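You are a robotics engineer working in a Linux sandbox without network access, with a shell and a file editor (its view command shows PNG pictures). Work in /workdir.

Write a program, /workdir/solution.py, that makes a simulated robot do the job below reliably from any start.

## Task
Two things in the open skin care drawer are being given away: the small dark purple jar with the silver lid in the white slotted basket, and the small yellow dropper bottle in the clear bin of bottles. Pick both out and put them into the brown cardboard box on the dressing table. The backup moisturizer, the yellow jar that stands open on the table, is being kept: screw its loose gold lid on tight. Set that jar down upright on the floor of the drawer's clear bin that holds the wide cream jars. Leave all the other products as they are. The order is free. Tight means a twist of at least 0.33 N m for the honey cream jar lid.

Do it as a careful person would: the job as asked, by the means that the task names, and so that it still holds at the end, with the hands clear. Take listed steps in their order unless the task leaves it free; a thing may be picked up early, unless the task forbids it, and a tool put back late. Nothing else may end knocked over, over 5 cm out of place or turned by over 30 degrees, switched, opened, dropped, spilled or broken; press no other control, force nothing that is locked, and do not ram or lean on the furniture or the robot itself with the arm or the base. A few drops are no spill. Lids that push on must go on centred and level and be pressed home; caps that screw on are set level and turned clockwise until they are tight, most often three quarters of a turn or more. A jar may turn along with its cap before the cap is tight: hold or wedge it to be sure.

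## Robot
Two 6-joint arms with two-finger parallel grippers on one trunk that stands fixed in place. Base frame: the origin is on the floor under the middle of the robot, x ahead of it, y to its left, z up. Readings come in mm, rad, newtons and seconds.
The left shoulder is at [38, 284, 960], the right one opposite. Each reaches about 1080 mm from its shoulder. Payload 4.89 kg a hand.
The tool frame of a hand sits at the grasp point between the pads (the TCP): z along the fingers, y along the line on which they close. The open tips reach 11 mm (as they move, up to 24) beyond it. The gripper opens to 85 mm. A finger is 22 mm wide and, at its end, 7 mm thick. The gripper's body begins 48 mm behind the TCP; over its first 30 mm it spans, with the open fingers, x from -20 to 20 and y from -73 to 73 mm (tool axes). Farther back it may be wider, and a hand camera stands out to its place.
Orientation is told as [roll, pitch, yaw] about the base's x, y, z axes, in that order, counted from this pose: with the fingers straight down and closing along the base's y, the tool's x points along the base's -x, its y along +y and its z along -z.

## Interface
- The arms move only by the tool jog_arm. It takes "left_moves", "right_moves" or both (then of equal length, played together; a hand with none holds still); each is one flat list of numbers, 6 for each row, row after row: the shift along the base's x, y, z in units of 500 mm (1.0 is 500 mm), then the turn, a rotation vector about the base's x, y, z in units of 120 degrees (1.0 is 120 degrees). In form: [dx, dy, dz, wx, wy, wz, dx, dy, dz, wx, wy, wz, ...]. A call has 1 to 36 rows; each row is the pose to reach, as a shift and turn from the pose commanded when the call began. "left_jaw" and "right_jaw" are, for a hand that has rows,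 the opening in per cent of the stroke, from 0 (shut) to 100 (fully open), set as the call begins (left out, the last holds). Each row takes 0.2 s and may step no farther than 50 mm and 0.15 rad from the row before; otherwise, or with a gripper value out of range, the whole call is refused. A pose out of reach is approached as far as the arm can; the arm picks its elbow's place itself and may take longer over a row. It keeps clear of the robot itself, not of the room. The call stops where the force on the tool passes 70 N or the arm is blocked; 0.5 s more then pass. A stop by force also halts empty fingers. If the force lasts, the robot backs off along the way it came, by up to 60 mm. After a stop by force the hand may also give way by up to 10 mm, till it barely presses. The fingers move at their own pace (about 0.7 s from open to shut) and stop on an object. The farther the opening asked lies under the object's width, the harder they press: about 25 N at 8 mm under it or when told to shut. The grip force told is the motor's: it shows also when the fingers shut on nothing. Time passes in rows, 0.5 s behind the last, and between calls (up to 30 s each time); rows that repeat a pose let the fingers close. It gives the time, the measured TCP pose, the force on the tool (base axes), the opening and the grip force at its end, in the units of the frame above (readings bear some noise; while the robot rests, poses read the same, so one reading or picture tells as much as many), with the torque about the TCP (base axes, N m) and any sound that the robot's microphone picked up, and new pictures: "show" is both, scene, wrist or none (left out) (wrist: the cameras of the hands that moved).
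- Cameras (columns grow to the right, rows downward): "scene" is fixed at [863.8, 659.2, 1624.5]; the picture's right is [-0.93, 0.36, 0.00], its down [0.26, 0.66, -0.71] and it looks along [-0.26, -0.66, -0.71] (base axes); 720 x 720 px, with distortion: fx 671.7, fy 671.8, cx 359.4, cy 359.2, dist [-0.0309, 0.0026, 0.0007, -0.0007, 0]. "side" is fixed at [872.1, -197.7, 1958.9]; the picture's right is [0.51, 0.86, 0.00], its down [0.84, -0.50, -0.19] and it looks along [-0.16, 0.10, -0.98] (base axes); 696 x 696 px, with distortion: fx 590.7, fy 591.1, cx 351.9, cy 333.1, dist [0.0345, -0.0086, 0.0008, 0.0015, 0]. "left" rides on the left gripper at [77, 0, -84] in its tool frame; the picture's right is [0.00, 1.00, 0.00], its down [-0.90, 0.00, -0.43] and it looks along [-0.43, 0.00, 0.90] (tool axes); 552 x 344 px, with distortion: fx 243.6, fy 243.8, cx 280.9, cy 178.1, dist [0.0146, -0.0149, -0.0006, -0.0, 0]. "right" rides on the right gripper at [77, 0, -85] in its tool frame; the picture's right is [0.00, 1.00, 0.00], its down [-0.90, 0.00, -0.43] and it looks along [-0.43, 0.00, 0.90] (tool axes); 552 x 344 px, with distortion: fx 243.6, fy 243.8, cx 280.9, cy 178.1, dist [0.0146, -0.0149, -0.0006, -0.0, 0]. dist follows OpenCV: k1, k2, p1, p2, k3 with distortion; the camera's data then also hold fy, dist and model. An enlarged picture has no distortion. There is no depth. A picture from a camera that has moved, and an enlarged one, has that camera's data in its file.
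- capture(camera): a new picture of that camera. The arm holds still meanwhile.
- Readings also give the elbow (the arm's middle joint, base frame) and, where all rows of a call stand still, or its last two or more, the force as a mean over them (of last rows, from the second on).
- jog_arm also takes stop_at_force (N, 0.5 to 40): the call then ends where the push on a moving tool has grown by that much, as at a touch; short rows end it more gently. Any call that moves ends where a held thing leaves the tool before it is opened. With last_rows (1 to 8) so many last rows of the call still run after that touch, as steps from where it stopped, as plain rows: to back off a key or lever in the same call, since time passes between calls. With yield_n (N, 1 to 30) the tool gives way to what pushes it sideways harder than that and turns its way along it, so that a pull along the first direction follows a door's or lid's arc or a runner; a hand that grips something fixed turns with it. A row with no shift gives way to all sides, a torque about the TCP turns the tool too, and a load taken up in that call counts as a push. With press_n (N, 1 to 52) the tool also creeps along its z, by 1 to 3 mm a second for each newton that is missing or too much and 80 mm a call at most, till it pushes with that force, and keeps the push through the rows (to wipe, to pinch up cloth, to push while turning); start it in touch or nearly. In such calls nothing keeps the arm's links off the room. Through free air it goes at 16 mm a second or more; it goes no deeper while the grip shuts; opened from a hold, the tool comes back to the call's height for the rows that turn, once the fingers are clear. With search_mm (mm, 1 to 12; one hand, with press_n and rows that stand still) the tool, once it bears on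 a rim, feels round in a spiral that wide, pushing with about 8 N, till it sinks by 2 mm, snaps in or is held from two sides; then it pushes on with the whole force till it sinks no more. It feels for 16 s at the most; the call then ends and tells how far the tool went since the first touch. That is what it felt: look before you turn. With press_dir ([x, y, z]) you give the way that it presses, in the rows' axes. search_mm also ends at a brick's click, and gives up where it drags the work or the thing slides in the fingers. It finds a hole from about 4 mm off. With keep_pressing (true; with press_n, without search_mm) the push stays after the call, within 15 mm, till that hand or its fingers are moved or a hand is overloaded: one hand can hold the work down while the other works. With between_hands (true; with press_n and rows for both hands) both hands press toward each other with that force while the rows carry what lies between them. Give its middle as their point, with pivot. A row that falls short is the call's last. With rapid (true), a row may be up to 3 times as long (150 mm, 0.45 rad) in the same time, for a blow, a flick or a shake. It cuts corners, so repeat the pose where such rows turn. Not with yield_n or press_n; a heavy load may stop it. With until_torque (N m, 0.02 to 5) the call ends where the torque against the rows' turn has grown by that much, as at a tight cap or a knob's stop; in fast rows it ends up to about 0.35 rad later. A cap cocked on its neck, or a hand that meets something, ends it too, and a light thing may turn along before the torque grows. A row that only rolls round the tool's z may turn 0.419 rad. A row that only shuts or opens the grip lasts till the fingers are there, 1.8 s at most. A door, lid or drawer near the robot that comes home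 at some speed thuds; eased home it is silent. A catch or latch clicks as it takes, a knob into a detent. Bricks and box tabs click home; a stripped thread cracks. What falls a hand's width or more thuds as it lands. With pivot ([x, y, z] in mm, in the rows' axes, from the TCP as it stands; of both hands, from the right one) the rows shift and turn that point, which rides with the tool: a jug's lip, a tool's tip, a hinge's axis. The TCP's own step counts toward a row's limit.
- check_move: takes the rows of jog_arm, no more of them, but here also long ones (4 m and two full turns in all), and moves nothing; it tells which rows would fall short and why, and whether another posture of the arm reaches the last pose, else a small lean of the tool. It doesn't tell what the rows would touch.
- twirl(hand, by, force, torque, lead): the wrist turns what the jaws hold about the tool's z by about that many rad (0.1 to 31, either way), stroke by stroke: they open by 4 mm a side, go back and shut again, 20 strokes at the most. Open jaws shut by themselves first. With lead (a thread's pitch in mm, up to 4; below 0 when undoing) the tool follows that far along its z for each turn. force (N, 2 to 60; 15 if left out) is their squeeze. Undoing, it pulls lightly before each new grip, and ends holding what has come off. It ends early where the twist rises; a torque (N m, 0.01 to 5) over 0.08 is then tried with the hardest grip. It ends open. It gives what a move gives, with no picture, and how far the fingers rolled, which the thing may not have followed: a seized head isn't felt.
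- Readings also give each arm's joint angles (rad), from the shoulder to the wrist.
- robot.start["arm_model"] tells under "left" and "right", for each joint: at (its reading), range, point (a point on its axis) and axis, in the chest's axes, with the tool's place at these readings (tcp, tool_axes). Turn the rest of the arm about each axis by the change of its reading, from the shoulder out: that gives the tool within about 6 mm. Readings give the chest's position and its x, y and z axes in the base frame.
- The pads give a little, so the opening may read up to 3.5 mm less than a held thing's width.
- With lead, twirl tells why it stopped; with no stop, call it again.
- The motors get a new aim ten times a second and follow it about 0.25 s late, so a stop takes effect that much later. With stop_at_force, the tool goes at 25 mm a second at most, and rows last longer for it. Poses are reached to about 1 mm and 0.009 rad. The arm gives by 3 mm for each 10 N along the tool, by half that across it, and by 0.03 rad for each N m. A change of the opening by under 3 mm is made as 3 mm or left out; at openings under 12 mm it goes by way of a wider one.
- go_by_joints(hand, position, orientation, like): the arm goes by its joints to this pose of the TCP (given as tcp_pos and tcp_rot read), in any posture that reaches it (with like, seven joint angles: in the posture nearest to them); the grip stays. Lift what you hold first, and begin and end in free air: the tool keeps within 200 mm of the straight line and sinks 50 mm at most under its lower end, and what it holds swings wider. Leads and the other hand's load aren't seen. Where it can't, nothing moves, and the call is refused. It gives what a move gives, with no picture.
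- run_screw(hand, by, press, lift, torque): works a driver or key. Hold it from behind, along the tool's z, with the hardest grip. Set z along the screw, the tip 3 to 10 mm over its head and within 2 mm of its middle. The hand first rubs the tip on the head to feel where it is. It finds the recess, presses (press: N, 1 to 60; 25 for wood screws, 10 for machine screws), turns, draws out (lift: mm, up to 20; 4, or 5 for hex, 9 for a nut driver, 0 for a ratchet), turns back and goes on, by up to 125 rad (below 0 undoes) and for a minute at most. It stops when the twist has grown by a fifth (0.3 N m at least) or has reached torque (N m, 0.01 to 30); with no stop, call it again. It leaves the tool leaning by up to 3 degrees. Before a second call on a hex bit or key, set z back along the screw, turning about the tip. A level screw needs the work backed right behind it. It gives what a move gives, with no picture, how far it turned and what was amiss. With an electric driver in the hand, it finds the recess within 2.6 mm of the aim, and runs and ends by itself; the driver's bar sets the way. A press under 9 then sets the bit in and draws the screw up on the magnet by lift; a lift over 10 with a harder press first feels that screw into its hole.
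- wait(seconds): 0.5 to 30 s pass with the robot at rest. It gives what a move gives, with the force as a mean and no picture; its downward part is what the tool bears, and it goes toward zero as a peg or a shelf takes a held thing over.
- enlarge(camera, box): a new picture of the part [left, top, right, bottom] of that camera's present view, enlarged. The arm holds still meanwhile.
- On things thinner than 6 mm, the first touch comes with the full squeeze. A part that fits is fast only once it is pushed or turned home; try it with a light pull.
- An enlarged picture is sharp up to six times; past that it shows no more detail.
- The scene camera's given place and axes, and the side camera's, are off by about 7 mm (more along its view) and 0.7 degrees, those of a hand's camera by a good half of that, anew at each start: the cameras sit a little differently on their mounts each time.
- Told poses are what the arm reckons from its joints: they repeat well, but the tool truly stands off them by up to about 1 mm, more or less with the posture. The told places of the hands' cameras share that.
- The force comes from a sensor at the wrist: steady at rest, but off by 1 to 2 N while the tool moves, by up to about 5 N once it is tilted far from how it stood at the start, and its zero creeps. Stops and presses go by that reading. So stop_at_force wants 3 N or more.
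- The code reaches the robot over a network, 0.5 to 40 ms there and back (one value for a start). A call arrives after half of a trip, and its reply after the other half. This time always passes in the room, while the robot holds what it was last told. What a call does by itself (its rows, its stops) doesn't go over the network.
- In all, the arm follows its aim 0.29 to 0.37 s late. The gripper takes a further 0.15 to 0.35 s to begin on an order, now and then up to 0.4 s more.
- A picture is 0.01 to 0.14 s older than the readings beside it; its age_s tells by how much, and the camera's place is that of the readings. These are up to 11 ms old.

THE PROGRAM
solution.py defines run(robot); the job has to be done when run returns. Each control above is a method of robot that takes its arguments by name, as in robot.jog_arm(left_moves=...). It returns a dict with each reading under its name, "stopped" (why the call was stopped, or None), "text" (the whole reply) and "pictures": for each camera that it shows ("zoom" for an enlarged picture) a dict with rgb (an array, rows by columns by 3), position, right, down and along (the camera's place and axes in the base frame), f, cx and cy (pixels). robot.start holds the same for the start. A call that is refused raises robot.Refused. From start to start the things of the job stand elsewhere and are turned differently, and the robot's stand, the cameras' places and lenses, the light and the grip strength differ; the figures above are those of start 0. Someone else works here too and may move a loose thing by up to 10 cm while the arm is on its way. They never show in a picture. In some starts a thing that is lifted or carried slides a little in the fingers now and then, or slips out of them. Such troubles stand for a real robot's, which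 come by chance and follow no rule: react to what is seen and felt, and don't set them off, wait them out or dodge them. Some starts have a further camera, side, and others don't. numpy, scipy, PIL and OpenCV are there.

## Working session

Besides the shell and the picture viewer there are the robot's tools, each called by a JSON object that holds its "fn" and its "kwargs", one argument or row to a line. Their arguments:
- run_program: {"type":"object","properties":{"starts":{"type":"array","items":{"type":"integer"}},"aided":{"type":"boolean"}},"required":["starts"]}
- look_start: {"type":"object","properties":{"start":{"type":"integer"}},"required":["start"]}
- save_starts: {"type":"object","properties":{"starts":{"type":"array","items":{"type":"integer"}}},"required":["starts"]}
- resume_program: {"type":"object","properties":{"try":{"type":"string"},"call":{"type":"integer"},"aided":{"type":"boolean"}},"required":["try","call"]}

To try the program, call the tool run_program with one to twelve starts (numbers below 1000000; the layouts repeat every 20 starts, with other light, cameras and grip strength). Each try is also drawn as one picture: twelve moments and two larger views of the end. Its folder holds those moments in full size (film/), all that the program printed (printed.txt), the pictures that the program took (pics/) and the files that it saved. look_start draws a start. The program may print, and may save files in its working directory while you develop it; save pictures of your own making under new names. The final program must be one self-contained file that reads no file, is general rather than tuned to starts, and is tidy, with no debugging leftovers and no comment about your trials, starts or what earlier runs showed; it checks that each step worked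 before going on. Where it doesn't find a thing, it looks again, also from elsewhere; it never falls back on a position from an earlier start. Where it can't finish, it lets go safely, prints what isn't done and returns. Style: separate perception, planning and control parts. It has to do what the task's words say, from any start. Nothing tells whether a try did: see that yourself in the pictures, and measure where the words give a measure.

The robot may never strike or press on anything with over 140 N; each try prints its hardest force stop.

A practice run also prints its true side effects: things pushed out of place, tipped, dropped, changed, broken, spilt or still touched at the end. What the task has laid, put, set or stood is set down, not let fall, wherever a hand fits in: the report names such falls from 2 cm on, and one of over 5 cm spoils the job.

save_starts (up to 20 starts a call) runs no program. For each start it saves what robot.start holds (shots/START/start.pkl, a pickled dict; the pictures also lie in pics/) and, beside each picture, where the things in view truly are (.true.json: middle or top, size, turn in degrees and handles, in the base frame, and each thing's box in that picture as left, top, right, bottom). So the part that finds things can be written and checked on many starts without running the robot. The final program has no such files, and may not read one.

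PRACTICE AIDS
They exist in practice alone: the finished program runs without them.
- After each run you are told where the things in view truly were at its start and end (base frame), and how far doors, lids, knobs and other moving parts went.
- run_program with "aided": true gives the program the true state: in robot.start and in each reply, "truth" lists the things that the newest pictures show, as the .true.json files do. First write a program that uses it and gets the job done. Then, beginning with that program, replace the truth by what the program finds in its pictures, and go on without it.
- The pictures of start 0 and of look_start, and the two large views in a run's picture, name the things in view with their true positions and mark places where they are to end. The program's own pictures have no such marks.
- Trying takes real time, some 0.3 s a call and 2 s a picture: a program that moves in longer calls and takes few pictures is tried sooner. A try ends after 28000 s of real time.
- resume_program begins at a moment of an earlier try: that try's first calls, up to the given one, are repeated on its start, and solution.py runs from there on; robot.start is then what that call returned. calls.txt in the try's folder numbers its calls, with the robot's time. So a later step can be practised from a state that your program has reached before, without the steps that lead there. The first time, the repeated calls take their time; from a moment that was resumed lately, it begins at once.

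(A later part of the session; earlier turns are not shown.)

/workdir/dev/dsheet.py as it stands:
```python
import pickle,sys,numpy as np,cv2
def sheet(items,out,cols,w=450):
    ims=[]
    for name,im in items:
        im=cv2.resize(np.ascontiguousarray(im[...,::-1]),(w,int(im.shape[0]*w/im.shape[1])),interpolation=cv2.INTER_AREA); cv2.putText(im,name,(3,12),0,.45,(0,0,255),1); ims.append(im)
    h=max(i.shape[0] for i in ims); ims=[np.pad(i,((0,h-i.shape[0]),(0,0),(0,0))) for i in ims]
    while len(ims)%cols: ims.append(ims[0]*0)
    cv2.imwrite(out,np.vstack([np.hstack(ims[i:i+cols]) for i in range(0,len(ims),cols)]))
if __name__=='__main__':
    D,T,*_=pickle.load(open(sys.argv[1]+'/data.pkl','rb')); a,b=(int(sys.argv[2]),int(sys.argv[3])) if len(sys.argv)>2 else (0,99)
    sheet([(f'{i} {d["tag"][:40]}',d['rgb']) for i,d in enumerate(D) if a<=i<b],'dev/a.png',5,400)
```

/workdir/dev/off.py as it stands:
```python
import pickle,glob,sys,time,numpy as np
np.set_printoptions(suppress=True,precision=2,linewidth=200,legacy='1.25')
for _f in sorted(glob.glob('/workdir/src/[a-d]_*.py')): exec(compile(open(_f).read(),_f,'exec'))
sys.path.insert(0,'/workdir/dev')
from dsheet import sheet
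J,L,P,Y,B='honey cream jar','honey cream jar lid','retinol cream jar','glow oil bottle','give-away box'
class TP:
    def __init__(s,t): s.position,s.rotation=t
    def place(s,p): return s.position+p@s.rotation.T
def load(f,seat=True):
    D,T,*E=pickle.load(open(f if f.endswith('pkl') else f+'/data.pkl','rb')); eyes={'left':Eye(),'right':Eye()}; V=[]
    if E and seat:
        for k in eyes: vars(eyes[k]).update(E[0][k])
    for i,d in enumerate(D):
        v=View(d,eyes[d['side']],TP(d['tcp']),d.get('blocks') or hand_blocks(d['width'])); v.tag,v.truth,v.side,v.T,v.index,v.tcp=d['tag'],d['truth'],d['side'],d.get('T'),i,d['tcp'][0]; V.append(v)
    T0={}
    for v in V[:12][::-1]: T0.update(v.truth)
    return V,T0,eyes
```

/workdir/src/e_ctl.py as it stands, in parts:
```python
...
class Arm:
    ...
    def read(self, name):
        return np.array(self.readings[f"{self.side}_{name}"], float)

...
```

{"fn": "run_program", "kwargs": {
  "starts": [9,24,25,34,3,32],
  "aided": true
}}

```text
start 9: the program ran to its end; ended at 434 s after 163 calls; force stops 0; side effects: none; picture: runs/022_start9/film.png
truly, at the start (base frame, mm): retinol cream jar middle [757.0, 179.0, 779.0], turned 0.0 degrees; give-away box middle [836.0, -410.0, 805.0], turned -39.0 degrees; glow oil bottle middle [817.0, 338.0, 757.0], turned -90.0 degrees; honey cream jar middle [851.0, 56.0, 780.0], turned 147.0 degrees; cream bin top [618.0, 335.0, 734.0], turned -90.0 degrees; rose lotion bottle cap middle [669.0, 246.0, 807.0], turned -90.0 degrees; neck cream jar lid middle [577.0, 260.0, 790.0], turned -90.0 degrees; vitamin serum bottle cap middle [721.0, 283.0, 802.0], turned -90.0 degrees; renewing serum bottle dropper middle [722.0, 247.0, 786.0],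 turned -90.0 degrees; essence bottle cap middle [765.0, 251.0, 809.0], turned -90.0 degrees; cream spatula middle [650.0, 356.0, 780.0], turned -62.0 degrees; day lotion bottle cap middle [781.0, 342.0, 813.0], turned -90.0 degrees; peptide serum bottle dropper middle [768.0, 295.0, 783.0], turned -90.0 degrees; plumping cream jar lid middle [650.0, 356.0, 771.0], turned -90.0 degrees; neck cream jar middle [577.0, 260.0, 764.0], turned -90.0 degrees; rose lotion bottle middle [669.0, 246.0, 768.0], turned -90.0 degrees
truly, at the end (base frame, mm): retinol cream jar middle [812.0, -395.0, 785.0], turned 4.0 degrees; give-away box middle [836.0, -410.0, 805.0], turned -39.0 degrees; glow oil bottle middle [873.0, -445.0, 787.0], turned -142.0 degrees; honey cream jar middle [586.0, 373.0, 753.0], turned -27.0 degrees; cream bin top [618.0, 335.0, 734.0], turned -90.0 degrees; honey cream jar lid middle [586.0, 373.0, 771.0], turned -110.0 degrees; neck cream jar lid middle [577.0, 260.0, 790.0], turned -90.0 degrees; barrier cream jar lid middle [646.0, 415.0, 776.0], turned -90.0 degrees; cream spatula middle [650.0, 356.0, 780.0], turned -62.0 degrees; plumping cream jar lid middle [650.0, 356.0, 771.0], turned -90.0 degrees; barrier cream jar middle [646.0, 415.0, 757.0], turned -90.0 degrees; rose lotion bottle cap middle [669.0, 246.0, 807.0], turned -90.0 degrees; neck cream jar middle [577.0, 260.0, 764.0], turned -90.0 degrees; plumping cream jar middle [650.0, 356.0, 755.0], turned -90.0 degrees; cream bin middle [618.0, 335.0, 757.0], turned -90.0 degrees; vitamin serum bottle cap middle [721.0, 283.0, 802.0], turned -90.0 degrees
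truly, parts that move: skin care drawer slides from 0 (shut) to 445 (open) mm: 444.9 at the start, 444.9 to 444.9 on the way, 444.9 at the end
The job is done.

start 24: the program ran to its end; ended at 422 s after 163 calls; force stops 0; side effects: none; picture: runs/022_start24/film.png
truly, at the start (base frame, mm): retinol cream jar middle [707.0, 229.0, 779.0], turned 0.0 degrees; give-away box middle [787.0, -427.0, 805.0], turned -119.0 degrees; glow oil bottle middle [767.0, 388.0, 757.0], turned -90.0 degrees; honey cream jar middle [854.0, 68.0, 780.0], turned 100.0 degrees; cream bin top [568.0, 385.0, 734.0], turned -90.0 degrees; rose lotion bottle cap middle [619.0, 296.0, 807.0], turned -90.0 degrees; renewing serum bottle dropper middle [672.0, 297.0, 786.0], turned -90.0 degrees; vitamin serum bottle cap middle [671.0, 333.0, 802.0], turned -90.0 degrees; neck cream jar lid middle [527.0, 310.0, 790.0], turned -90.0 degrees; essence bottle cap middle [715.0, 301.0, 809.0], turned -90.0 degrees; day lotion bottle cap middle [731.0, 392.0, 813.0], turned -90.0 degrees; retinol cream jar lid middle [707.0, 229.0, 794.0], turned 0.0 degrees; peptide serum bottle dropper middle [718.0, 345.0, 783.0], turned -90.0 degrees; lip scrub jar lid middle [642.0, 247.0, 775.0], turned 111.0 degrees; rose lotion bottle middle [619.0, 296.0, 768.0], turned -90.0 degrees; cream spatula middle [600.0, 406.0, 780.0], turned -62.0 degrees
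truly, at the end (base frame, mm): retinol cream jar middle [789.0, -404.0, 785.0], turned -12.0 degrees; give-away box middle [787.0, -427.0, 805.0], turned -119.0 degrees; glow oil bottle middle [762.0, -472.0, 787.0], turned 102.0 degrees; honey cream jar middle [532.0, 423.0, 753.0], turned -57.0 degrees; cream bin top [568.0, 385.0, 734.0], turned -90.0 degrees; neck cream jar lid middle [527.0, 310.0, 790.0], turned -90.0 degrees; honey cream jar lid middle [532.0, 423.0, 771.0], turned -96.0 degrees; cream spatula middle [600.0, 406.0, 780.0], turned -62.0 degrees; rose lotion bottle cap middle [619.0, 296.0, 807.0], turned -90.0 degrees; barrier cream jar lid middle [596.0, 465.0, 776.0], turned -90.0 degrees; plumping cream jar lid middle [600.0, 406.0, 771.0], turned -90.0 degrees; vitamin serum bottle cap middle [671.0, 333.0, 802.0], turned -90.0 degrees; neck cream jar middle [527.0, 310.0, 764.0], turned -90.0 degrees; barrier cream jar middle [596.0, 465.0, 757.0], turned -90.0 degrees; plumping cream jar middle [600.0, 406.0, 755.0], turned -90.0 degrees; cream bin middle [568.0, 385.0, 757.0], turned -90.0 degrees
truly, parts that move: skin care drawer slides from 0 (shut) to 445 (open) mm: 444.8 at the start, 444.8 to 444.8 on the way, 444.8 at the end
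The job is done.

start 25: the program ran to its end; ended at 464 s after 176 calls; force stops 0; side effects: none; picture: runs/022_start25/film.png
truly, at the start (base frame, mm): retinol cream jar middle [657.0, 229.0, 779.0], turned 0.0 degrees; give-away box middle [767.0, -434.0, 805.0], turned -73.0 degrees; glow oil bottle middle [717.0, 388.0, 757.0], turned -90.0 degrees; honey cream jar middle [670.0, 71.0, 780.0], turned 45.0 degrees; cream bin top [518.0, 385.0, 734.0], turned -90.0 degrees; rose lotion bottle cap middle [569.0, 296.0, 807.0], turned -90.0 degrees; renewing serum bottle dropper middle [622.0, 298.0, 786.0], turned -90.0 degrees; vitamin serum bottle cap middle [621.0, 333.0, 802.0], turned -90.0 degrees; essence bottle cap middle [665.0, 301.0, 809.0], turned -90.0 degrees; neck cream jar lid middle [477.0, 310.0, 790.0], turned -90.0 degrees; day lotion bottle cap middle [681.0, 392.0, 813.0], turned -90.0 degrees; peptide serum bottle dropper middle [668.0, 345.0, 783.0], turned -90.0 degrees; retinol cream jar lid middle [657.0, 229.0, 794.0], turned 0.0 degrees; lip scrub jar lid middle [592.0, 247.0, 775.0], turned 111.0 degrees; rose lotion bottle middle [569.0, 296.0, 768.0], turned -90.0 degrees; cream spatula middle [550.0, 406.0, 780.0], turned -62.0 degrees
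truly, at the end (base frame, mm): retinol cream jar middle [754.0, -412.0, 785.0], turned 5.0 degrees; give-away box middle [767.0, -434.0, 805.0], turned -73.0 degrees; glow oil bottle middle [785.0, -487.0, 787.0], turned 179.0 degrees; honey cream jar middle [484.0, 425.0, 753.0], turned -117.0 degrees; cream bin top [518.0, 385.0, 734.0], turned -90.0 degrees; rose lotion bottle cap middle [569.0, 296.0, 807.0], turned -90.0 degrees; cream spatula middle [550.0, 406.0, 780.0], turned -62.0 degrees; neck cream jar lid middle [477.0, 310.0, 790.0], turned -90.0 degrees; honey cream jar lid middle [484.0, 425.0, 771.0], turned -95.0 degrees; barrier cream jar lid middle [546.0, 465.0, 776.0], turned -90.0 degrees; plumping cream jar lid middle [550.0, 406.0, 771.0], turned -90.0 degrees; vitamin serum bottle cap middle [621.0, 333.0, 802.0], turned -90.0 degrees; day lotion bottle cap middle [681.0, 392.0, 813.0], turned -90.0 degrees; renewing serum bottle dropper middle [622.0, 298.0, 786.0], turned -90.0 degrees; plumping cream jar middle [550.0, 406.0, 755.0], turned -90.0 degrees; barrier cream jar middle [546.0, 465.0, 757.0], turned -90.0 degrees
truly, parts that move: skin care drawer slides from 0 (shut) to 445 (open) mm: 444.9 at the start, 444.9 to 444.9 on the way, 444.9 at the end
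@ 104 pic 33 Trouble: the purple jar slipped out of the fingers.
The job is done.

start 34: the program ran to its end; ended at 452 s after 170 calls; force stops 0; side effects: none; picture: runs/022_start34/film.png
truly, at the start (base frame, mm): retinol cream jar middle [707.0, 179.0, 779.0], turned 0.0 degrees; give-away box middle [774.0, -466.0, 805.0], turned 115.0 degrees; glow oil bottle middle [767.0, 338.0, 757.0], turned -90.0 degrees; honey cream jar middle [888.0, -19.0, 780.0], turned -150.0 degrees; cream bin top [568.0, 335.0, 734.0], turned -90.0 degrees; rose lotion bottle cap middle [619.0, 246.0, 807.0], turned -90.0 degrees; neck cream jar lid middle [527.0, 260.0, 790.0], turned -90.0 degrees; renewing serum bottle dropper middle [672.0, 248.0, 786.0], turned -90.0 degrees; vitamin serum bottle cap middle [671.0, 283.0, 802.0], turned -90.0 degrees; neck cream jar middle [527.0, 260.0, 764.0], turned -90.0 degrees; lip scrub jar lid middle [642.0, 197.0, 775.0], turned 111.0 degrees; lip care stick middle [537.0, 191.0, 750.0], turned -96.0 degrees; lip shine stick middle [546.0, 207.0, 750.0], turned 92.0 degrees; long lip serum pen middle [559.0, 166.0, 753.0], turned -93.0 degrees; rose lotion bottle middle [619.0, 246.0, 768.0], turned -90.0 degrees; essence bottle cap middle [715.0, 251.0, 809.0], turned -90.0 degrees
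truly, at the end (base frame, mm): retinol cream jar middle [764.0, -443.0, 785.0], turned -1.0 degrees; give-away box middle [774.0, -466.0, 805.0], turned 115.0 degrees; glow oil bottle middle [803.0, -510.0, 787.0], turned 166.0 degrees; honey cream jar middle [533.0, 377.0, 753.0], turned 44.0 degrees; cream bin top [568.0, 335.0, 734.0], turned -90.0 degrees; honey cream jar lid middle [533.0, 377.0, 771.0], turned -103.0 degrees; barrier cream jar lid middle [596.0, 415.0, 776.0], turned -90.0 degrees; cream spatula middle [600.0, 356.0, 780.0], turned -62.0 degrees; neck cream jar lid middle [527.0, 260.0, 790.0], turned -90.0 degrees; plumping cream jar lid middle [600.0, 356.0, 771.0], turned -90.0 degrees; barrier cream jar middle [596.0, 415.0, 757.0], turned -90.0 degrees; rose lotion bottle cap middle [619.0, 246.0, 807.0], turned -90.0 degrees; plumping cream jar middle [600.0, 356.0, 755.0], turned -90.0 degrees; vitamin serum bottle cap middle [671.0, 283.0, 802.0], turned -90.0 degrees; cream bin middle [568.0, 335.0, 757.0], turned -90.0 degrees; neck cream jar middle [527.0, 260.0, 764.0], turned -90.0 degrees
truly, parts that move: skin care drawer slides from 0 (shut) to 445 (open) mm: 445 at the start, 445 to 445 on the way, 445 at the end
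@ 33 pic 15 Trouble: the open jar is no longer where it was.
The job is done.

start 3: the program ran to its end; ended at 480 s after 182 calls; force stops 0; side effects: none; picture: runs/022_start3/film.png
truly, at the start (base frame, mm): retinol cream jar middle [657.0, 129.0, 779.0], turned 0.0 degrees; give-away box middle [739.0, -546.0, 805.0], turned -18.0 degrees; glow oil bottle middle [717.0, 288.0, 757.0], turned -90.0 degrees; honey cream jar middle [871.0, -181.0, 780.0], turned -176.0 degrees; cream bin top [518.0, 285.0, 734.0], turned -90.0 degrees; rose lotion bottle cap middle [569.0, 196.0, 807.0], turned -90.0 degrees; renewing serum bottle dropper middle [622.0, 197.0, 786.0], turned -90.0 degrees; vitamin serum bottle cap middle [621.0, 233.0, 802.0], turned -90.0 degrees; neck cream jar lid middle [477.0, 210.0, 790.0], turned -90.0 degrees; essence bottle cap middle [665.0, 201.0, 809.0], turned -90.0 degrees; retinol cream jar lid middle [657.0, 129.0, 794.0], turned 0.0 degrees; lip scrub jar lid middle [592.0, 147.0, 775.0], turned 111.0 degrees; peptide serum bottle dropper middle [668.0, 245.0, 783.0], turned -90.0 degrees; rose lotion bottle middle [569.0, 196.0, 768.0], turned -90.0 degrees; day lotion bottle cap middle [681.0, 292.0, 813.0], turned -90.0 degrees; lip scrub jar middle [596.0, 145.0, 763.0], turned 111.0 degrees
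truly, at the end (base frame, mm): retinol cream jar middle [745.0, -548.0, 785.0], turned 31.0 degrees; give-away box middle [739.0, -546.0, 805.0], turned -18.0 degrees; glow oil bottle middle [678.0, -519.0, 787.0], turned -126.0 degrees; honey cream jar middle [485.0, 322.0, 753.0], turned 110.0 degrees; cream bin top [518.0, 285.0, 734.0], turned -90.0 degrees; barrier cream jar lid middle [546.0, 365.0, 776.0], turned -90.0 degrees; honey cream jar lid middle [485.0, 322.0, 771.0], turned -23.0 degrees; cream spatula middle [550.0, 306.0, 780.0], turned -62.0 degrees; plumping cream jar lid middle [550.0, 306.0, 771.0], turned -90.0 degrees; barrier cream jar middle [546.0, 365.0, 757.0], turned -90.0 degrees; glow oil bottle dropper middle [678.0, -519.0, 805.0], turned -126.0 degrees; face mist bottle cap middle [695.0, 376.0, 801.0], turned -50.0 degrees; day lotion bottle cap middle [681.0, 292.0, 813.0], turned -90.0 degrees; plumping cream jar middle [550.0, 306.0, 755.0], turned -90.0 degrees; neck cream jar lid middle [477.0, 210.0, 790.0], turned -90.0 degrees; vitamin serum bottle cap middle [621.0, 233.0, 802.0], turned -90.0 degrees
truly, parts that move: skin care drawer slides from 0 (shut) to 445 (open) mm: 445 at the start, 445 to 445 on the way, 445 at the end
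@ 33 pic 15 Trouble: the open jar is no longer where it was.
@ 47 pic 20 Trouble: the open jar slipped out of the fingers.
@ 113 pic 35 Trouble: the closed jar slipped out of the fingers.
The job is done.

start 32: the program ran to its end; ended at 532 s after 211 calls; force stops 0; side effects: spare was dropped, not set down; picture: runs/022_start32/film.png
truly, at the start (base frame, mm): retinol cream jar middle [657.0, 229.0, 779.0], turned 0.0 degrees; give-away box middle [740.0, -225.0, 805.0], turned 176.0 degrees; glow oil bottle middle [717.0, 388.0, 757.0], turned -90.0 degrees; honey cream jar middle [685.0, 23.0, 780.0], turned -2.0 degrees; cream bin top [518.0, 385.0, 734.0], turned -90.0 degrees; rose lotion bottle cap middle [569.0, 296.0, 807.0], turned -90.0 degrees; renewing serum bottle dropper middle [622.0, 298.0, 786.0], turned -90.0 degrees; vitamin serum bottle cap middle [621.0, 333.0, 802.0], turned -90.0 degrees; essence bottle cap middle [665.0, 301.0, 809.0], turned -90.0 degrees; neck cream jar lid middle [477.0, 310.0, 790.0], turned -90.0 degrees; day lotion bottle cap middle [681.0, 392.0, 813.0], turned -90.0 degrees; peptide serum bottle dropper middle [668.0, 345.0, 783.0], turned -90.0 degrees; retinol cream jar lid middle [657.0, 229.0, 794.0], turned 0.0 degrees; lip scrub jar lid middle [592.0, 247.0, 775.0], turned 111.0 degrees; rose lotion bottle middle [569.0, 296.0, 768.0], turned -90.0 degrees; cream spatula middle [550.0, 406.0, 780.0], turned -62.0 degrees
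truly, at the end (base frame, mm): retinol cream jar middle [713.0, -223.0, 785.0], turned 86.0 degrees; give-away box middle [740.0, -225.0, 805.0], turned 176.0 degrees; glow oil bottle middle [804.0, -229.0, 787.0], turned -108.0 degrees; honey cream jar middle [484.0, 421.0, 753.0], turned 82.0 degrees; cream bin top [518.0, 385.0, 734.0], turned -90.0 degrees; rose lotion bottle cap middle [569.0, 296.0, 807.0], turned -90.0 degrees; cream spatula middle [550.0, 406.0, 780.0], turned -62.0 degrees; neck cream jar lid middle [477.0, 310.0, 790.0], turned -90.0 degrees; barrier cream jar lid middle [546.0, 465.0, 776.0], turned -90.0 degrees; plumping cream jar lid middle [550.0, 406.0, 771.0], turned -90.0 degrees; vitamin serum bottle cap middle [621.0, 333.0, 802.0], turned -90.0 degrees; day lotion bottle cap middle [681.0, 392.0, 813.0], turned -90.0 degrees; renewing serum bottle dropper middle [622.0, 298.0, 786.0], turned -90.0 degrees; barrier cream jar middle [546.0, 465.0, 757.0], turned -90.0 degrees; plumping cream jar middle [550.0, 406.0, 755.0], turned -90.0 degrees; neck cream jar middle [477.0, 310.0, 764.0], turned -90.0 degrees
truly, parts that move: skin care drawer slides from 0 (shut) to 445 (open) mm: 445 at the start, 445 to 445 on the way, 445 at the end
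@ 75 pic 27 Trouble: the closed jar slipped out of the fingers.
@ 104 pic 32 Trouble: the closed jar slipped out of the fingers.
@ 134 pic 41 Trouble: the purple jar slipped out of the fingers.
@ 172 pic 55 Trouble: the yellow dropper bottle slipped out of the fingers.
The job is done.
```

```bash
cd /workdir && grep -n -E "TROUBLE|slide_in|plan_setting|plan_grasp" runs/022_start32/log.txt | cut -c1-220; echo; awk '$1>=68 && $1<=125' runs/022_start32/log.txt | grep -v "^ " | cut -c1-260
```

```text
47:    plan_grasp 0.0s [687.    23.9  792.33] yaw 0.44 lean 0.0 opening 85.0
48:    plan_setting 0.0s [676.88  45.12 792.33] yaw 0.47
56:    slide_in_fingers 0.1s open jar pic 15 [0. 0.] score 0.36 along 0.0 dz -1.0 true -2.6 dz 0.2 tilt 0
69:    plan_grasp 0.0s [781.5  -79.6  780.33] yaw -1.68 lean 0.0 opening 85.0
79:    slide_in_fingers 0.1s gold lid pic 21 [-5.61  2.22] score 0.27 along 6.0 dz -9.0 true -0.1 dz -3.2 tilt 1
96:    plan_grasp 0.0s [717.9    8.9  804.33] yaw 0.41 lean 0.0 opening 85.0
97:    plan_setting 0.0s [676.88  45.12 804.33] yaw 0.47
105:TROUBLE the closed jar slipped out of the fingers
130:    plan_grasp 0.0s [679.3   44.6  804.33] yaw -0.36 lean 0.0 opening 85.0
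131:    plan_setting 3.1s [484.   420.9  777.33] yaw 3.20
140:TROUBLE the closed jar slipped out of the fingers
153:    plan_grasp 0.1s [657.5  228.4  810.02] yaw 1.56 lean 0.0 opening 70.0
154:    plan_setting 0.0s [778.    -4.1  810.02] yaw 1.58
162:    slide_in_fingers 0.0s purple jar pic 37 [-0.03  3.  ] score 0.32 along 3.0 dz -3.0 true 1.3 dz -2.6 tilt 1
173:    plan_grasp 0.0s [779.8   -4.8  810.02] yaw 0.36 lean 0.0 opening 70.0
174:    plan_setting 0.4s [ 714.88 -221.94  814.02] yaw 0.70
183:TROUBLE the purple jar slipped out of the fingers
205:    plan_grasp 0.0s [804.   -13.   810.02] yaw 0.34 lean 0.0 opening 70.0
206:    plan_setting 0.4s [ 714.84 -221.96  814.02] yaw 0.70
214:    slide_in_fingers 0.0s purple jar pic 49 [0. 0.] score 0.31 along 0.8 dz -4.0 true -3.4 dz -0.8 tilt 0
234:    plan_grasp 0.9s [716.5  385.9  802.93] yaw -0.14 lean 0.0 opening 31.0
235:    plan_setting 0.0s [778.    -4.1  829.93] yaw -0.07
243:TROUBLE the yellow dropper bottle slipped out of the fingers
262:    plan_grasp 0.9s [718.4  387.8  802.93] yaw -0.14 lean 0.0 opening 31.0
263:    plan_setting 0.0s [778.    -4.1  829.93] yaw -0.07
270:    slide_in_fingers 0.1s yellow dropper bottle pic 61 [-0.  0.] score 0.15 along -3.5 dz -11.0 true 0.2 dz 1.0 tilt 0
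280:    plan_grasp 0.0s [780.    -4.5  829.93] yaw 0.36 lean 0.0 opening 49.0
281:    plan_setting 0.6s [ 798.48 -228.1   833.93] yaw -0.04
289:    slide_in_fingers 0.1s yellow dropper bottle pic 65 [-6.47  0.27] score 0.18 along -6.5 dz -11.0 true -1.3 dz -1.1 tilt 0

68 178.2 right 29 {} [736.5 -33.  936.7] [-1.17  0.    0.  ] miss 0.9 w 85.1 g 0.0 F [ 0.3 -0.3  0.1] T [0.02 0.06 0.01]
69   PIC 25 locate/deliver/tighten_lid
70 182.7 right 17 {} [718.1   9.2 834.7] [ 0.41 -0.   -0.01] miss 0.5 w 85.1 g 0.1 F [-0.3 -0.8  0.2] T [ 0.11 -0.04  0.  ]
71   PIC 26 pick/pick/carry/deliver
72 184.6 right 1 {'stop_at_force': 6.0} [717.6   8.7 803.7] [ 0.41 -0.    0.  ] miss 0.7 w 85.1 g 0.1 F [-0.3 -0.3  0.4] T [ 0.02 -0.03  0.02]
73 186.7 right 1 {'right_jaw': 62.35} [717.7   8.5 804.1] [ 0.41 -0.    0.01] miss 0.5 w 61.2 g 28.8 F [ 0.  -0.1  0.5] T [-0.04 -0.01  0.  ]
75 189.9 right 1 {'right_jaw': 100.0} [676.8  45.6 824.8] [0.47 0.   0.  ] miss 0.0 w 85.1 g 0.0 F [-0.2 -0.8  0.1] T [ 0.11 -0.03  0.  ]
75 189.9 right 7 {} [676.8  45.6 824.8] [0.47 0.   0.  ] miss 0.7 w 85.1 g 0.0 F [-0.2 -0.8  0.1] T [ 0.11 -0.03  0.  ]
76 193.9 right 17 {} [697.1   5.5 935.5] [-1.09  0.    0.  ] miss 0.5 w 85.1 g 0.1 F [-0.4 -0.6 -0.1] T [ 0.08 -0.03  0.  ]
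77   PIC 27 locate/deliver/tighten_lid
78 200.4 right 29 {} [656.9  85.7 936.1] [ 2.04 -0.   -0.01] miss 0.5 w 85.1 g 0.0 F [ 0.2 -0.8  0.2] T [0.1  0.04 0.01]
79   PIC 28 locate/deliver/tighten_lid
80 201.7 right 1 {'right_jaw': 100.0} [656.9  85.7 936.1] [ 2.03 -0.   -0.01] miss 0.0 w 85.1 g 0.3 F [ 0.1 -1.2  0.2] T [0.17 0.02 0.  ]
81 208.1 right 29 {} [579.6  18.4 778.3] [ 0.28  1.31 -0.02] miss 1.0 w 85.1 g 0.0 F [ 0.2 -2.4 -1.9] T [ 0.25 -0.16  0.35]
82 212.3 right 3 {'stop_at_force': 6.0} [667.7  42.4 777.6] [0.25 1.31 0.01] miss 0.7 w 85.1 g 0.0 F [-0.3 -2.6 -2.3] T [ 0.27 -0.23  0.34]
83 213.8 right 1 {'right_jaw': 62.35} [667.6  42.5 777.9] [0.25 1.31 0.01] miss 0.3 w 61.9 g 24.8 F [ 0.1 -1.7 -1. ] T [ 0.32 -0.22  0.33]
84 215.0 left 1 {'left_jaw': 87.06} [ 490.5  419.8 1099.6] [-0.   -0.01  0.  ] miss 0.0 w 74.5 g 0.0 F [ 0.2  0.6 -0.1] T [-0.07  0.06  0.  ]
85 219.6 left 20 {} [675.6  44.9 851.9] [ 0.85 -0.   -0.  ] miss 0.6 w 74.5 g 0.0 F [-0.1  0.3  0.2] T [-0.03  0.    0.01]
86 221.8 left 2 {'stop_at_force': 6.0} [675.9  44.7 813.2] [ 0.85 -0.    0.  ] miss 0.9 w 74.5 g 0.4 F [ 0.3 -0.2  1.3] T [0.05 0.06 0.  ]
87 223.9 left 1 {'left_jaw': 62.35} [676.9  43.4 813.8] [ 0.85  0.   -0.01] miss 1.7 w 61.6 g 29.2 F [ 4.6 -3.3  0.2] T [-0.07 -0.16  0.05]
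88 225.8 left 31 {'until_torque': 0.5} [676.9  43.  813.9] [ 0.75 -0.   -0.  ] miss 2.5 w 61.2 g 28.1 F [ 0.  -0.2 -0.3] T [-0.01  0.06 -0.07] stopped in row 4 (left hand): the torque grew by the amount asked; the commanded pose is now the measured one
89 227.0 left 1 {'left_jaw': 87.06} [676.9  43.  813.9] [ 0.75 -0.   -0.  ] miss 0.0 w 74.5 g 0.0 F [-0.2  0.3 -0.3] T [-0.03 -0.03  0.01]
90 231.6 left 20 {} [ 490.2  420.1 1100. ] [ 0.   -0.    0.01] miss 0.3 w 74.5 g 0.1 F [ 0.4  0.3 -0.7] T [-0.05  0.08 -0.02]
91 233.1 right 1 {'right_jaw': 100.0} [666.3  43.2 777.7] [0.23 1.31 0.02] miss 0.1 w 85.1 g 0.2 F [ 0.3 -2.5 -2.3] T [ 0.27 -0.2   0.34]
92 237.5 right 19 {} [580.4  18.9 929.5] [ 0.26 -0.    0.  ] miss 0.6 w 85.1 g 0.2 F [ 0.  -0.6  0. ] T [0.07 0.01 0.  ]
93 241.9 right 19 {} [ 489.8 -419.2 1100.5] [ 0. -0. -0.] miss 1.0 w 85.1 g 0.1 F [ 0.2 -0.6 -0.4] T [ 0.07  0.05 -0.01]
94 245.9 left 17 {} [691.5  86.7 935.8] [ 1.21  0.   -0.  ] miss 0.3 w 74.5 g 0.0 F [ 0.3  0.4 -0.3] T [-0.08  0.09  0.  ]
95   PIC 29 locate/deliver/keep_moisturizer
96 252.3 left 29 {} [660.6   2.8 936.2] [-1.93  0.    0.  ] miss 0.6 w 74.5 g 0.2 F [ 0.1  0.8 -0.3] T [-0.1   0.05  0.01]
97   PIC 30 locate/deliver/keep_moisturizer
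98 257.0 left 1 {'left_jaw': 100.0} [660.6   2.8 936.2] [-1.93  0.    0.  ] miss 0.0 w 85.1 g 0.0 F [ 0.2  1.  -0.1] T [-0.15  0.06  0.  ]
99 261.1 left 17 {} [678.7  44.1 835.1] [-0.36 -0.   -0.  ] miss 0.8 w 85.1 g 0.1 F [-0.2  0.8  0. ] T [-0.13  0.    0.  ]
100   PIC 31 pick/pick/carry/deliver
101 262.9 left 1 {'stop_at_force': 6.0} [678.9  45.2 804.5] [-0.36 -0.   -0.  ] miss 0.7 w 85.1 g 0.0 F [0.3 0.4 0.3] T [-0.06  0.07  0.02]
102 264.7 left 1 {'left_jaw': 62.35} [679.   45.2 804.7] [-0.36 -0.   -0.  ] miss 0.2 w 61.2 g 28.7 F [-0.3  1.1  1. ] T [-0.05  0.03  0.02]
104 273.6 left 1 {'left_jaw': 100.0} [484.  420.6 896. ] [3.2 0.  0. ] miss 0.2 w 85.1 g 0.2 F [0.7 0.1 0.3] T [-0.02  0.11 -0.01] heard: thud
104 273.6 left 34 {} [484.  420.6 896. ] [3.2 0.  0. ] miss 0.4 w 85.1 g 0.2 F [0.7 0.1 0.3] T [-0.02  0.11 -0.01] heard: thud
105 277.2 left 15 {} [470.1 462.6 936.2] [ 1.9 -0.   0. ] miss 0.7 w 85.1 g 0.0 F [-0.3 -0.1 -0.8] T [ 0.01 -0.02  0.  ]
106   PIC 32 locate/deliver/keep_moisturizer
107 283.6 left 29 {} [498.4 378.9 936. ] [-1.25 -0.   -0.  ] miss 0.7 w 85.1 g 0.0 F [-0.2  0.4 -0.2] T [-0.07 -0.03  0.  ]
108   PIC 33 locate/deliver/keep_moisturizer
109 286.8 left 12 {} [652.7 182.9 935.2] [-1.67  0.    0.  ] miss 0.9 w 85.1 g 0.1 F [-0.5  0.9 -0.4] T [-0.14 -0.03  0.01]
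110   PIC 34 locate/deliver/give_away
111 293.3 left 29 {} [661.2 272.9 936.5] [ 1.48 -0.   -0.  ] miss 0.6 w 85.1 g 0.0 F [ 0.2 -0.1 -0.1] T [0.01 0.06 0.  ]
112   PIC 35 locate/deliver/give_away
113 294.9 left 1 {'left_jaw': 82.35} [661.2 272.9 936.5] [ 1.48 -0.   -0.  ] miss 0.0 w 70.3 g 0.2 F [ 0.2  0.1 -0.1] T [-0.03  0.06  0.  ]
114 297.1 left 8 {} [657.  228.6 867.8] [1.55 0.01 0.  ] miss 0.6 w 70.3 g 0.1 F [ 0.4  0.6 -0.3] T [-0.11  0.1   0.01]
115   PIC 36 pick/pick/carry/deliver
116 300.1 left 2 {'stop_at_force': 6.0} [657.9 227.8 810.3] [ 1.56 -0.   -0.  ] miss 0.8 w 70.3 g 0.1 F [-0.3  0.6 -0.3] T [-0.11 -0.01  0.02]
117 302.2 left 1 {'left_jaw': 38.82} [658.  228.  810.2] [ 1.56 -0.01  0.  ] miss 0.2 w 42.2 g 29.4 F [-0.1  0.3 -0.5] T [-0.08  0.03  0.03]
118 307.1 left 21 {} [777.8  -4.3 830.6] [ 1.58 -0.   -0.  ] miss 0.6 w 42.2 g 29.2 F [-0.8  0.3 -0.9] T [-0.06 -0.1   0.  ]
119   PIC 37 set_down/carry/deliver/give_away
120 308.4 left 3 {} [778.1  -6.5 829.9] [1.58 0.01 0.  ] miss 0.9 w 42.2 g 29.5 F [ 0.4  1.1 -1.5] T [-0.19  0.1  -0.02]
121 310.0 left 2 {'stop_at_force': 5.0} [777.8  -7.3 812.2] [1.58 0.   0.  ] miss 9.2 w 42.2 g 29.8 F [0.1 1.2 0.4] T [-0.15  0.01  0.01] stopped in row 2 (left hand): the force on the tool changed by as much as was asked; the commanded pose now lies on the ro
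122 311.2 left 1 {'left_jaw': 58.82} [777.8  -7.3 812.2] [1.58 0.   0.  ] miss 0.0 w 50.2 g 0.0 F [ 0.   0.9 -0.5] T [-0.14  0.03  0.01]
123 316.3 left 22 {} [ 490.2  419.5 1099.5] [-0.01 -0.   -0.  ] miss 0.7 w 50.2 g 0.1 F [ 0.   0.7 -0.9] T [-0.1   0.02 -0.03]
124 320.7 right 19 {} [793.2 -49.4 935.6] [-1.21 -0.    0.  ] miss 0.5 w 85.1 g 0.1 F [-0.1 -0.7 -0.2] T [0.1 0.  0. ]
125   PIC 38 locate/deliver/give_away
```

```bash
cd /workdir && grep -h slide_in runs/022_start{9,24,25,34,3}/log.txt | cut -c1-200; ls runs/022_start32; cat runs/022_start32/printed.txt
```

```text
    slide_in_fingers 0.1s open jar pic 15 [0.86 2.73] score 0.33 along 2.9 dz -1.0 true -1.0 dz -0.0 tilt 1
    slide_in_fingers 0.1s gold lid pic 21 [-0.  0.] score 0.24 along 0.9 dz -1.0 true -0.3 dz -1.2 tilt 1
    slide_in_fingers 0.1s closed jar pic 27 [ 0. -0.] score 0.24 along -1.0 dz 2.0 true 0.7 dz 0.3 tilt 0
    slide_in_fingers 0.0s purple jar pic 33 [-0.05  2.49] score 0.33 along 2.5 dz -4.0 true -0.2 dz -2.9 tilt 0
    slide_in_fingers 0.0s purple jar pic 37 [4.66 1.52] score 0.33 along 4.9 dz -6.0 true 0.1 dz -0.3 tilt 0
    slide_in_fingers 0.1s yellow dropper bottle pic 43 [-0.  0.] score 0.10 along -9.7 dz -3.0 true -1.0 dz 0.2 tilt 1
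    slide_in_fingers 0.1s yellow dropper bottle pic 47 [-0.  0.] score 0.14 along -5.7 dz -9.0 true 2.2 dz 0.1 tilt 1
    slide_in_fingers 0.1s open jar pic 15 [3.15 2.92] score 0.33 along 4.3 dz -1.0 true -1.3 dz 0.1 tilt 0
    slide_in_fingers 0.1s gold lid pic 21 [ 0. -0.] score 0.23 along -0.7 dz 0.0 true -1.3 dz -1.6 tilt 1
    slide_in_fingers 0.1s closed jar pic 27 [0. 0.] score 0.17 along -0.9 dz 1.0 true -0.4 dz -2.9 tilt 0
    slide_in_fingers 0.0s purple jar pic 33 [-0.13  7.  ] score 0.29 along 7.0 dz -11.0 true 0.4 dz -3.8 tilt 0
    slide_in_fingers 0.0s purple jar pic 37 [3.9  0.41] score 0.32 along 3.9 dz -2.0 true -0.7 dz -0.5 tilt 0
    slide_in_fingers 0.0s yellow dropper bottle pic 43 [ 0. -0.] score 0.12 along -4.2 dz -11.0 true 0.2 dz 0.0 tilt 0
    slide_in_fingers 0.1s yellow dropper bottle pic 47 [0. 0.] score 0.12 along -8.4 dz -6.0 true -0.0 dz -0.7 tilt 0
    slide_in_fingers 0.1s open jar pic 15 [1.37 2.53] score 0.35 along 2.9 dz -5.0 true 0.5 dz -0.8 tilt 0
    slide_in_fingers 0.1s gold lid pic 21 [-0.  0.] score 0.24 along 0.2 dz -4.0 true -0.3 dz -1.5 tilt 1
    slide_in_fingers 0.1s closed jar pic 27 [-0. -0.] score 0.14 along 1.5 dz 1.0 true 1.2 dz -0.2 tilt 0
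    slide_in_fingers 0.0s purple jar pic 39 [ 0.8  11.44] score 0.30 along 11.5 dz -11.0 true 1.0 dz 3.4 tilt 1
    slide_in_fingers 0.0s purple jar pic 43 [4.57 1.26] score 0.32 along 4.7 dz -8.0 true 0.1 dz -0.8 tilt 0
    slide_in_fingers 0.1s yellow dropper bottle pic 49 [-0.  0.] score 0.13 along -5.5 dz -9.0 true 1.2 dz 1.1 tilt 1
    slide_in_fingers 0.1s yellow dropper bottle pic 53 [-0.  0.] score 0.12 along -3.5 dz -11.0 true 2.6 dz -0.8 tilt 1
    slide_in_fingers 0.1s open jar pic 20 [0. 0.] score 0.31 along 2.0 dz -4.0 true -0.5 dz -2.7 tilt 0
    slide_in_fingers 0.1s gold lid pic 26 [-0.  0.] score 0.24 along 0.2 dz -3.0 true 0.3 dz -5.5 tilt 0
    slide_in_fingers 0.1s closed jar pic 32 [ 0. -0.] score 0.21 along -0.5 dz 1.0 true 0.3 dz -0.8 tilt 1
    slide_in_fingers 0.0s purple jar pic 38 [0. 0.] score 0.34 along 2.0 dz -4.0 true -1.0 dz -1.8 tilt 1
    slide_in_fingers 0.0s purple jar pic 42 [0. 0.] score 0.25 along 4.7 dz -5.0 true -0.9 dz -0.4 tilt 0
    slide_in_fingers 0.1s yellow dropper bottle pic 48 [ 0. -0.] score 0.11 along -16.3 dz -10.0 true -2.1 dz 0.1 tilt 0
    slide_in_fingers 0.1s yellow dropper bottle pic 52 [-0.  0.] score 0.15 along -3.4 dz -11.0 true 1.2 dz -0.9 tilt 1
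    slide_in_fingers 0.1s open jar pic 23 [ 3.92 -0.36] score 0.32 along 3.9 dz -5.0 true -0.6 dz -3.3 tilt 0
    slide_in_fingers 0.1s gold lid pic 29 [ 0. -0.] score 0.28 along -0.4 dz -5.0 true -0.5 dz -5.1 tilt 0
    slide_in_fingers 0.1s closed jar pic 38 [-0.  0.] score 0.25 along 0.4 dz -2.0 true 1.4 dz -3.0 tilt 0
    slide_in_fingers 0.0s purple jar pic 44 [-2.48  3.68] score 0.35 along 4.4 dz -7.0 true -0.2 dz -2.4 tilt 0
    slide_in_fingers 0.1s yellow dropper bottle pic 50 [-0.  0.] score 0.12 along -5.6 dz -11.0 true -1.0 dz -0.1 tilt 0
    slide_in_fingers 0.1s yellow dropper bottle pic 54 [ 0. -0.] score 0.09 along 9.0 dz -6.0 true 0.9 dz -0.2 tilt 0
calls.txt
data.pkl
film
film.png
log.txt
pics
printed.txt
solution.py
@ 75 pic 27 Trouble: the closed jar slipped out of the fingers.
@ 104 pic 32 Trouble: the closed jar slipped out of the fingers.
@ 134 pic 41 Trouble: the purple jar slipped out of the fingers.
@ 172 pic 55 Trouble: the yellow dropper bottle slipped out of the fingers.
The job is done.
```

```bash
cd /workdir && sed -n '100,106p' runs/022_start32/calls.txt | cut -c1-400; echo; awk '$1>=50 && $1<=68' runs/022_start32/log.txt | grep -v "^ " | cut -c1-330; sed -n '80,96p' runs/022_start32/log.txt | grep "^ " | cut -c1-200; ls runs/022_start32/film
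```

```text
100 261.1 s capture
101 262.9 s jog_arm
102 264.7 s jog_arm
103 272.1 s jog_arm
104 273.6 s jog_arm
105 277.2 s jog_arm
106 277.2 s capture

50   PIC 20 pick/pick/thread_lid/persist
51 117.8 right 1 {'stop_at_force': 6.0} [781.9 -80.1 779.8] [-1.68 -0.01  0.  ] miss 0.8 w 85.1 g 0.0 F [-0.3 -0.4  0.4] T [ 0.05 -0.02  0.02]
52 119.8 right 1 {'right_jaw': 62.35} [782.  -80.  780.1] [-1.67 -0.01  0.  ] miss 0.3 w 61.6 g 29.1 F [ 0.1 -0.4  0.6] T [0.04 0.03 0.03]
53 127.6 right 36 {} [675.9  45.7 840.5] [2.77 0.   0.01] miss 1.1 w 61.2 g 29.1 F [ 0.1 -0.5  0.5] T [0.07 0.02 0.01]
54 128.8 right 3 {} [676.1  45.6 840.5] [2.77 0.   0.01] miss 0.8 w 61.2 g 29.7 F [ 0.1 -0.5  0.2] T [0.07 0.03 0.  ]
55   PIC 21 set_down/thread_lid/persist/keep_moisturizer
56 130.2 right 3 {} [682.6  43.  840.5] [ 2.77 -0.   -0.  ] miss 0.2 w 61.2 g 29.0 F [ 0.  -0.6 -0.1] T [0.07 0.02 0.  ]
57 131.9 right 2 {'stop_at_force': 5.0} [682.9  43.1 822. ] [ 2.77 -0.   -0.  ] miss 14.7 w 61.2 g 29.5 F [ 0.1 -0.2  0.5] T [0.03 0.03 0.01] stopped in row 2 (right hand): the force on the tool changed by as much as was asked; the commanded pose now lies on the row's line, as far along as t
58 149.1 right 3 {'press_n': 8, 'search_mm': 5} [677.   48.4 816.3] [2.77 0.01 0.  ] miss 9.8 w 61.2 g 29.3 F [-3.  -3.9 10.2] T [-0.07  0.12 -0.01] the right tool went since the first touch: [-6.2, 5.1, -4.7]
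59 156.9 right 36 {'press_n': 7, 'until_torque': 0.3} [678.5  50.3 817.3] [-2.23  0.    0.  ] miss 2.6 w 61.2 g 30.0 F [1.4 2.  6.1] T [ 0.   -0.14  0.1 ]
60 158.6 right 1 {'right_jaw': 100.0} [678.4  50.3 817.2] [-2.23  0.    0.  ] miss 0.1 w 85.1 g 0.1 F [ 0.5 -0.7  0.3] T [0.09 0.09 0.  ]
61 161.8 right 13 {} [696.7   3.7 932.9] [-1.1   0.01 -0.  ] miss 3.6 w 85.1 g 0.0 F [ 0.  -0.3  0.2] T [ 0.03  0.02 -0.01]
62 163.0 right 3 {} [697.5   5.9 936. ] [-1.1  -0.   -0.01] miss 0.5 w 85.1 g 0.1 F [-0.6 -0.5  0. ] T [ 0.06 -0.07  0.  ]
63   PIC 22 locate/deliver/tighten_lid
64 169.4 right 29 {} [656.2  85.1 936. ] [ 2.04 -0.    0.  ] miss 0.4 w 85.1 g 0.0 F [-0.1 -0.6  0.3] T [0.08 0.01 0.  ]
65   PIC 23 locate/deliver/tighten_lid
66 171.7 right 6 {} [700.5  48.9 935.7] [ 1.98 -0.    0.  ] miss 0.5 w 85.1 g 0.0 F [ 0.1 -0.3  0.3] T [0.02 0.05 0.  ]
67   PIC 24 locate/deliver/tighten_lid
68 178.2 right 29 {} [736.5 -33.  936.7] [-1.17  0.    0.  ] miss 0.9 w 85.1 g 0.0 F [ 0.3 -0.3  0.1] T [0.02 0.06 0.01]
    find_standing 0.4s closed jar pics [22, 23] [718.4   7.9] foot 760.0 across None err [ 1.4 -0.1] dz 0 tilt 0
    find_standing 0.5s closed jar pics [24, 25] [717.9   8.9] foot 760.0 across None err [0.9 0.9] dz 0 tilt 0
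    plan_grasp 0.0s [717.9    8.9  804.33] yaw 0.41 lean 0.0 opening 85.0
00_0s.png
01_27s.png
02_53s.png
03_90s.png
04_112s.png
05_159s.png
06_194s.png
07_246s.png
08_293s.png
09_363s.png
10_433s.png
11_532s.png
```

```bash
cd /workdir && cat > dev/t20.py <<'EOF'
exec(open('/workdir/dev/off.py').read())
it=[]
for f,ids in (('32',(15,21,31,32,33,37)),('9',(21,27,43)),('25',(26,27,39))):
    V,T,e=load('runs/022_start'+f)
    for i in ids: it.append((f+' %d '%i+V[i].tag[:20],V[i].rgb))
sheet(it,'dev/a.png',3,620)
EOF
python dev/t20.py
```

```text
(no output)
```

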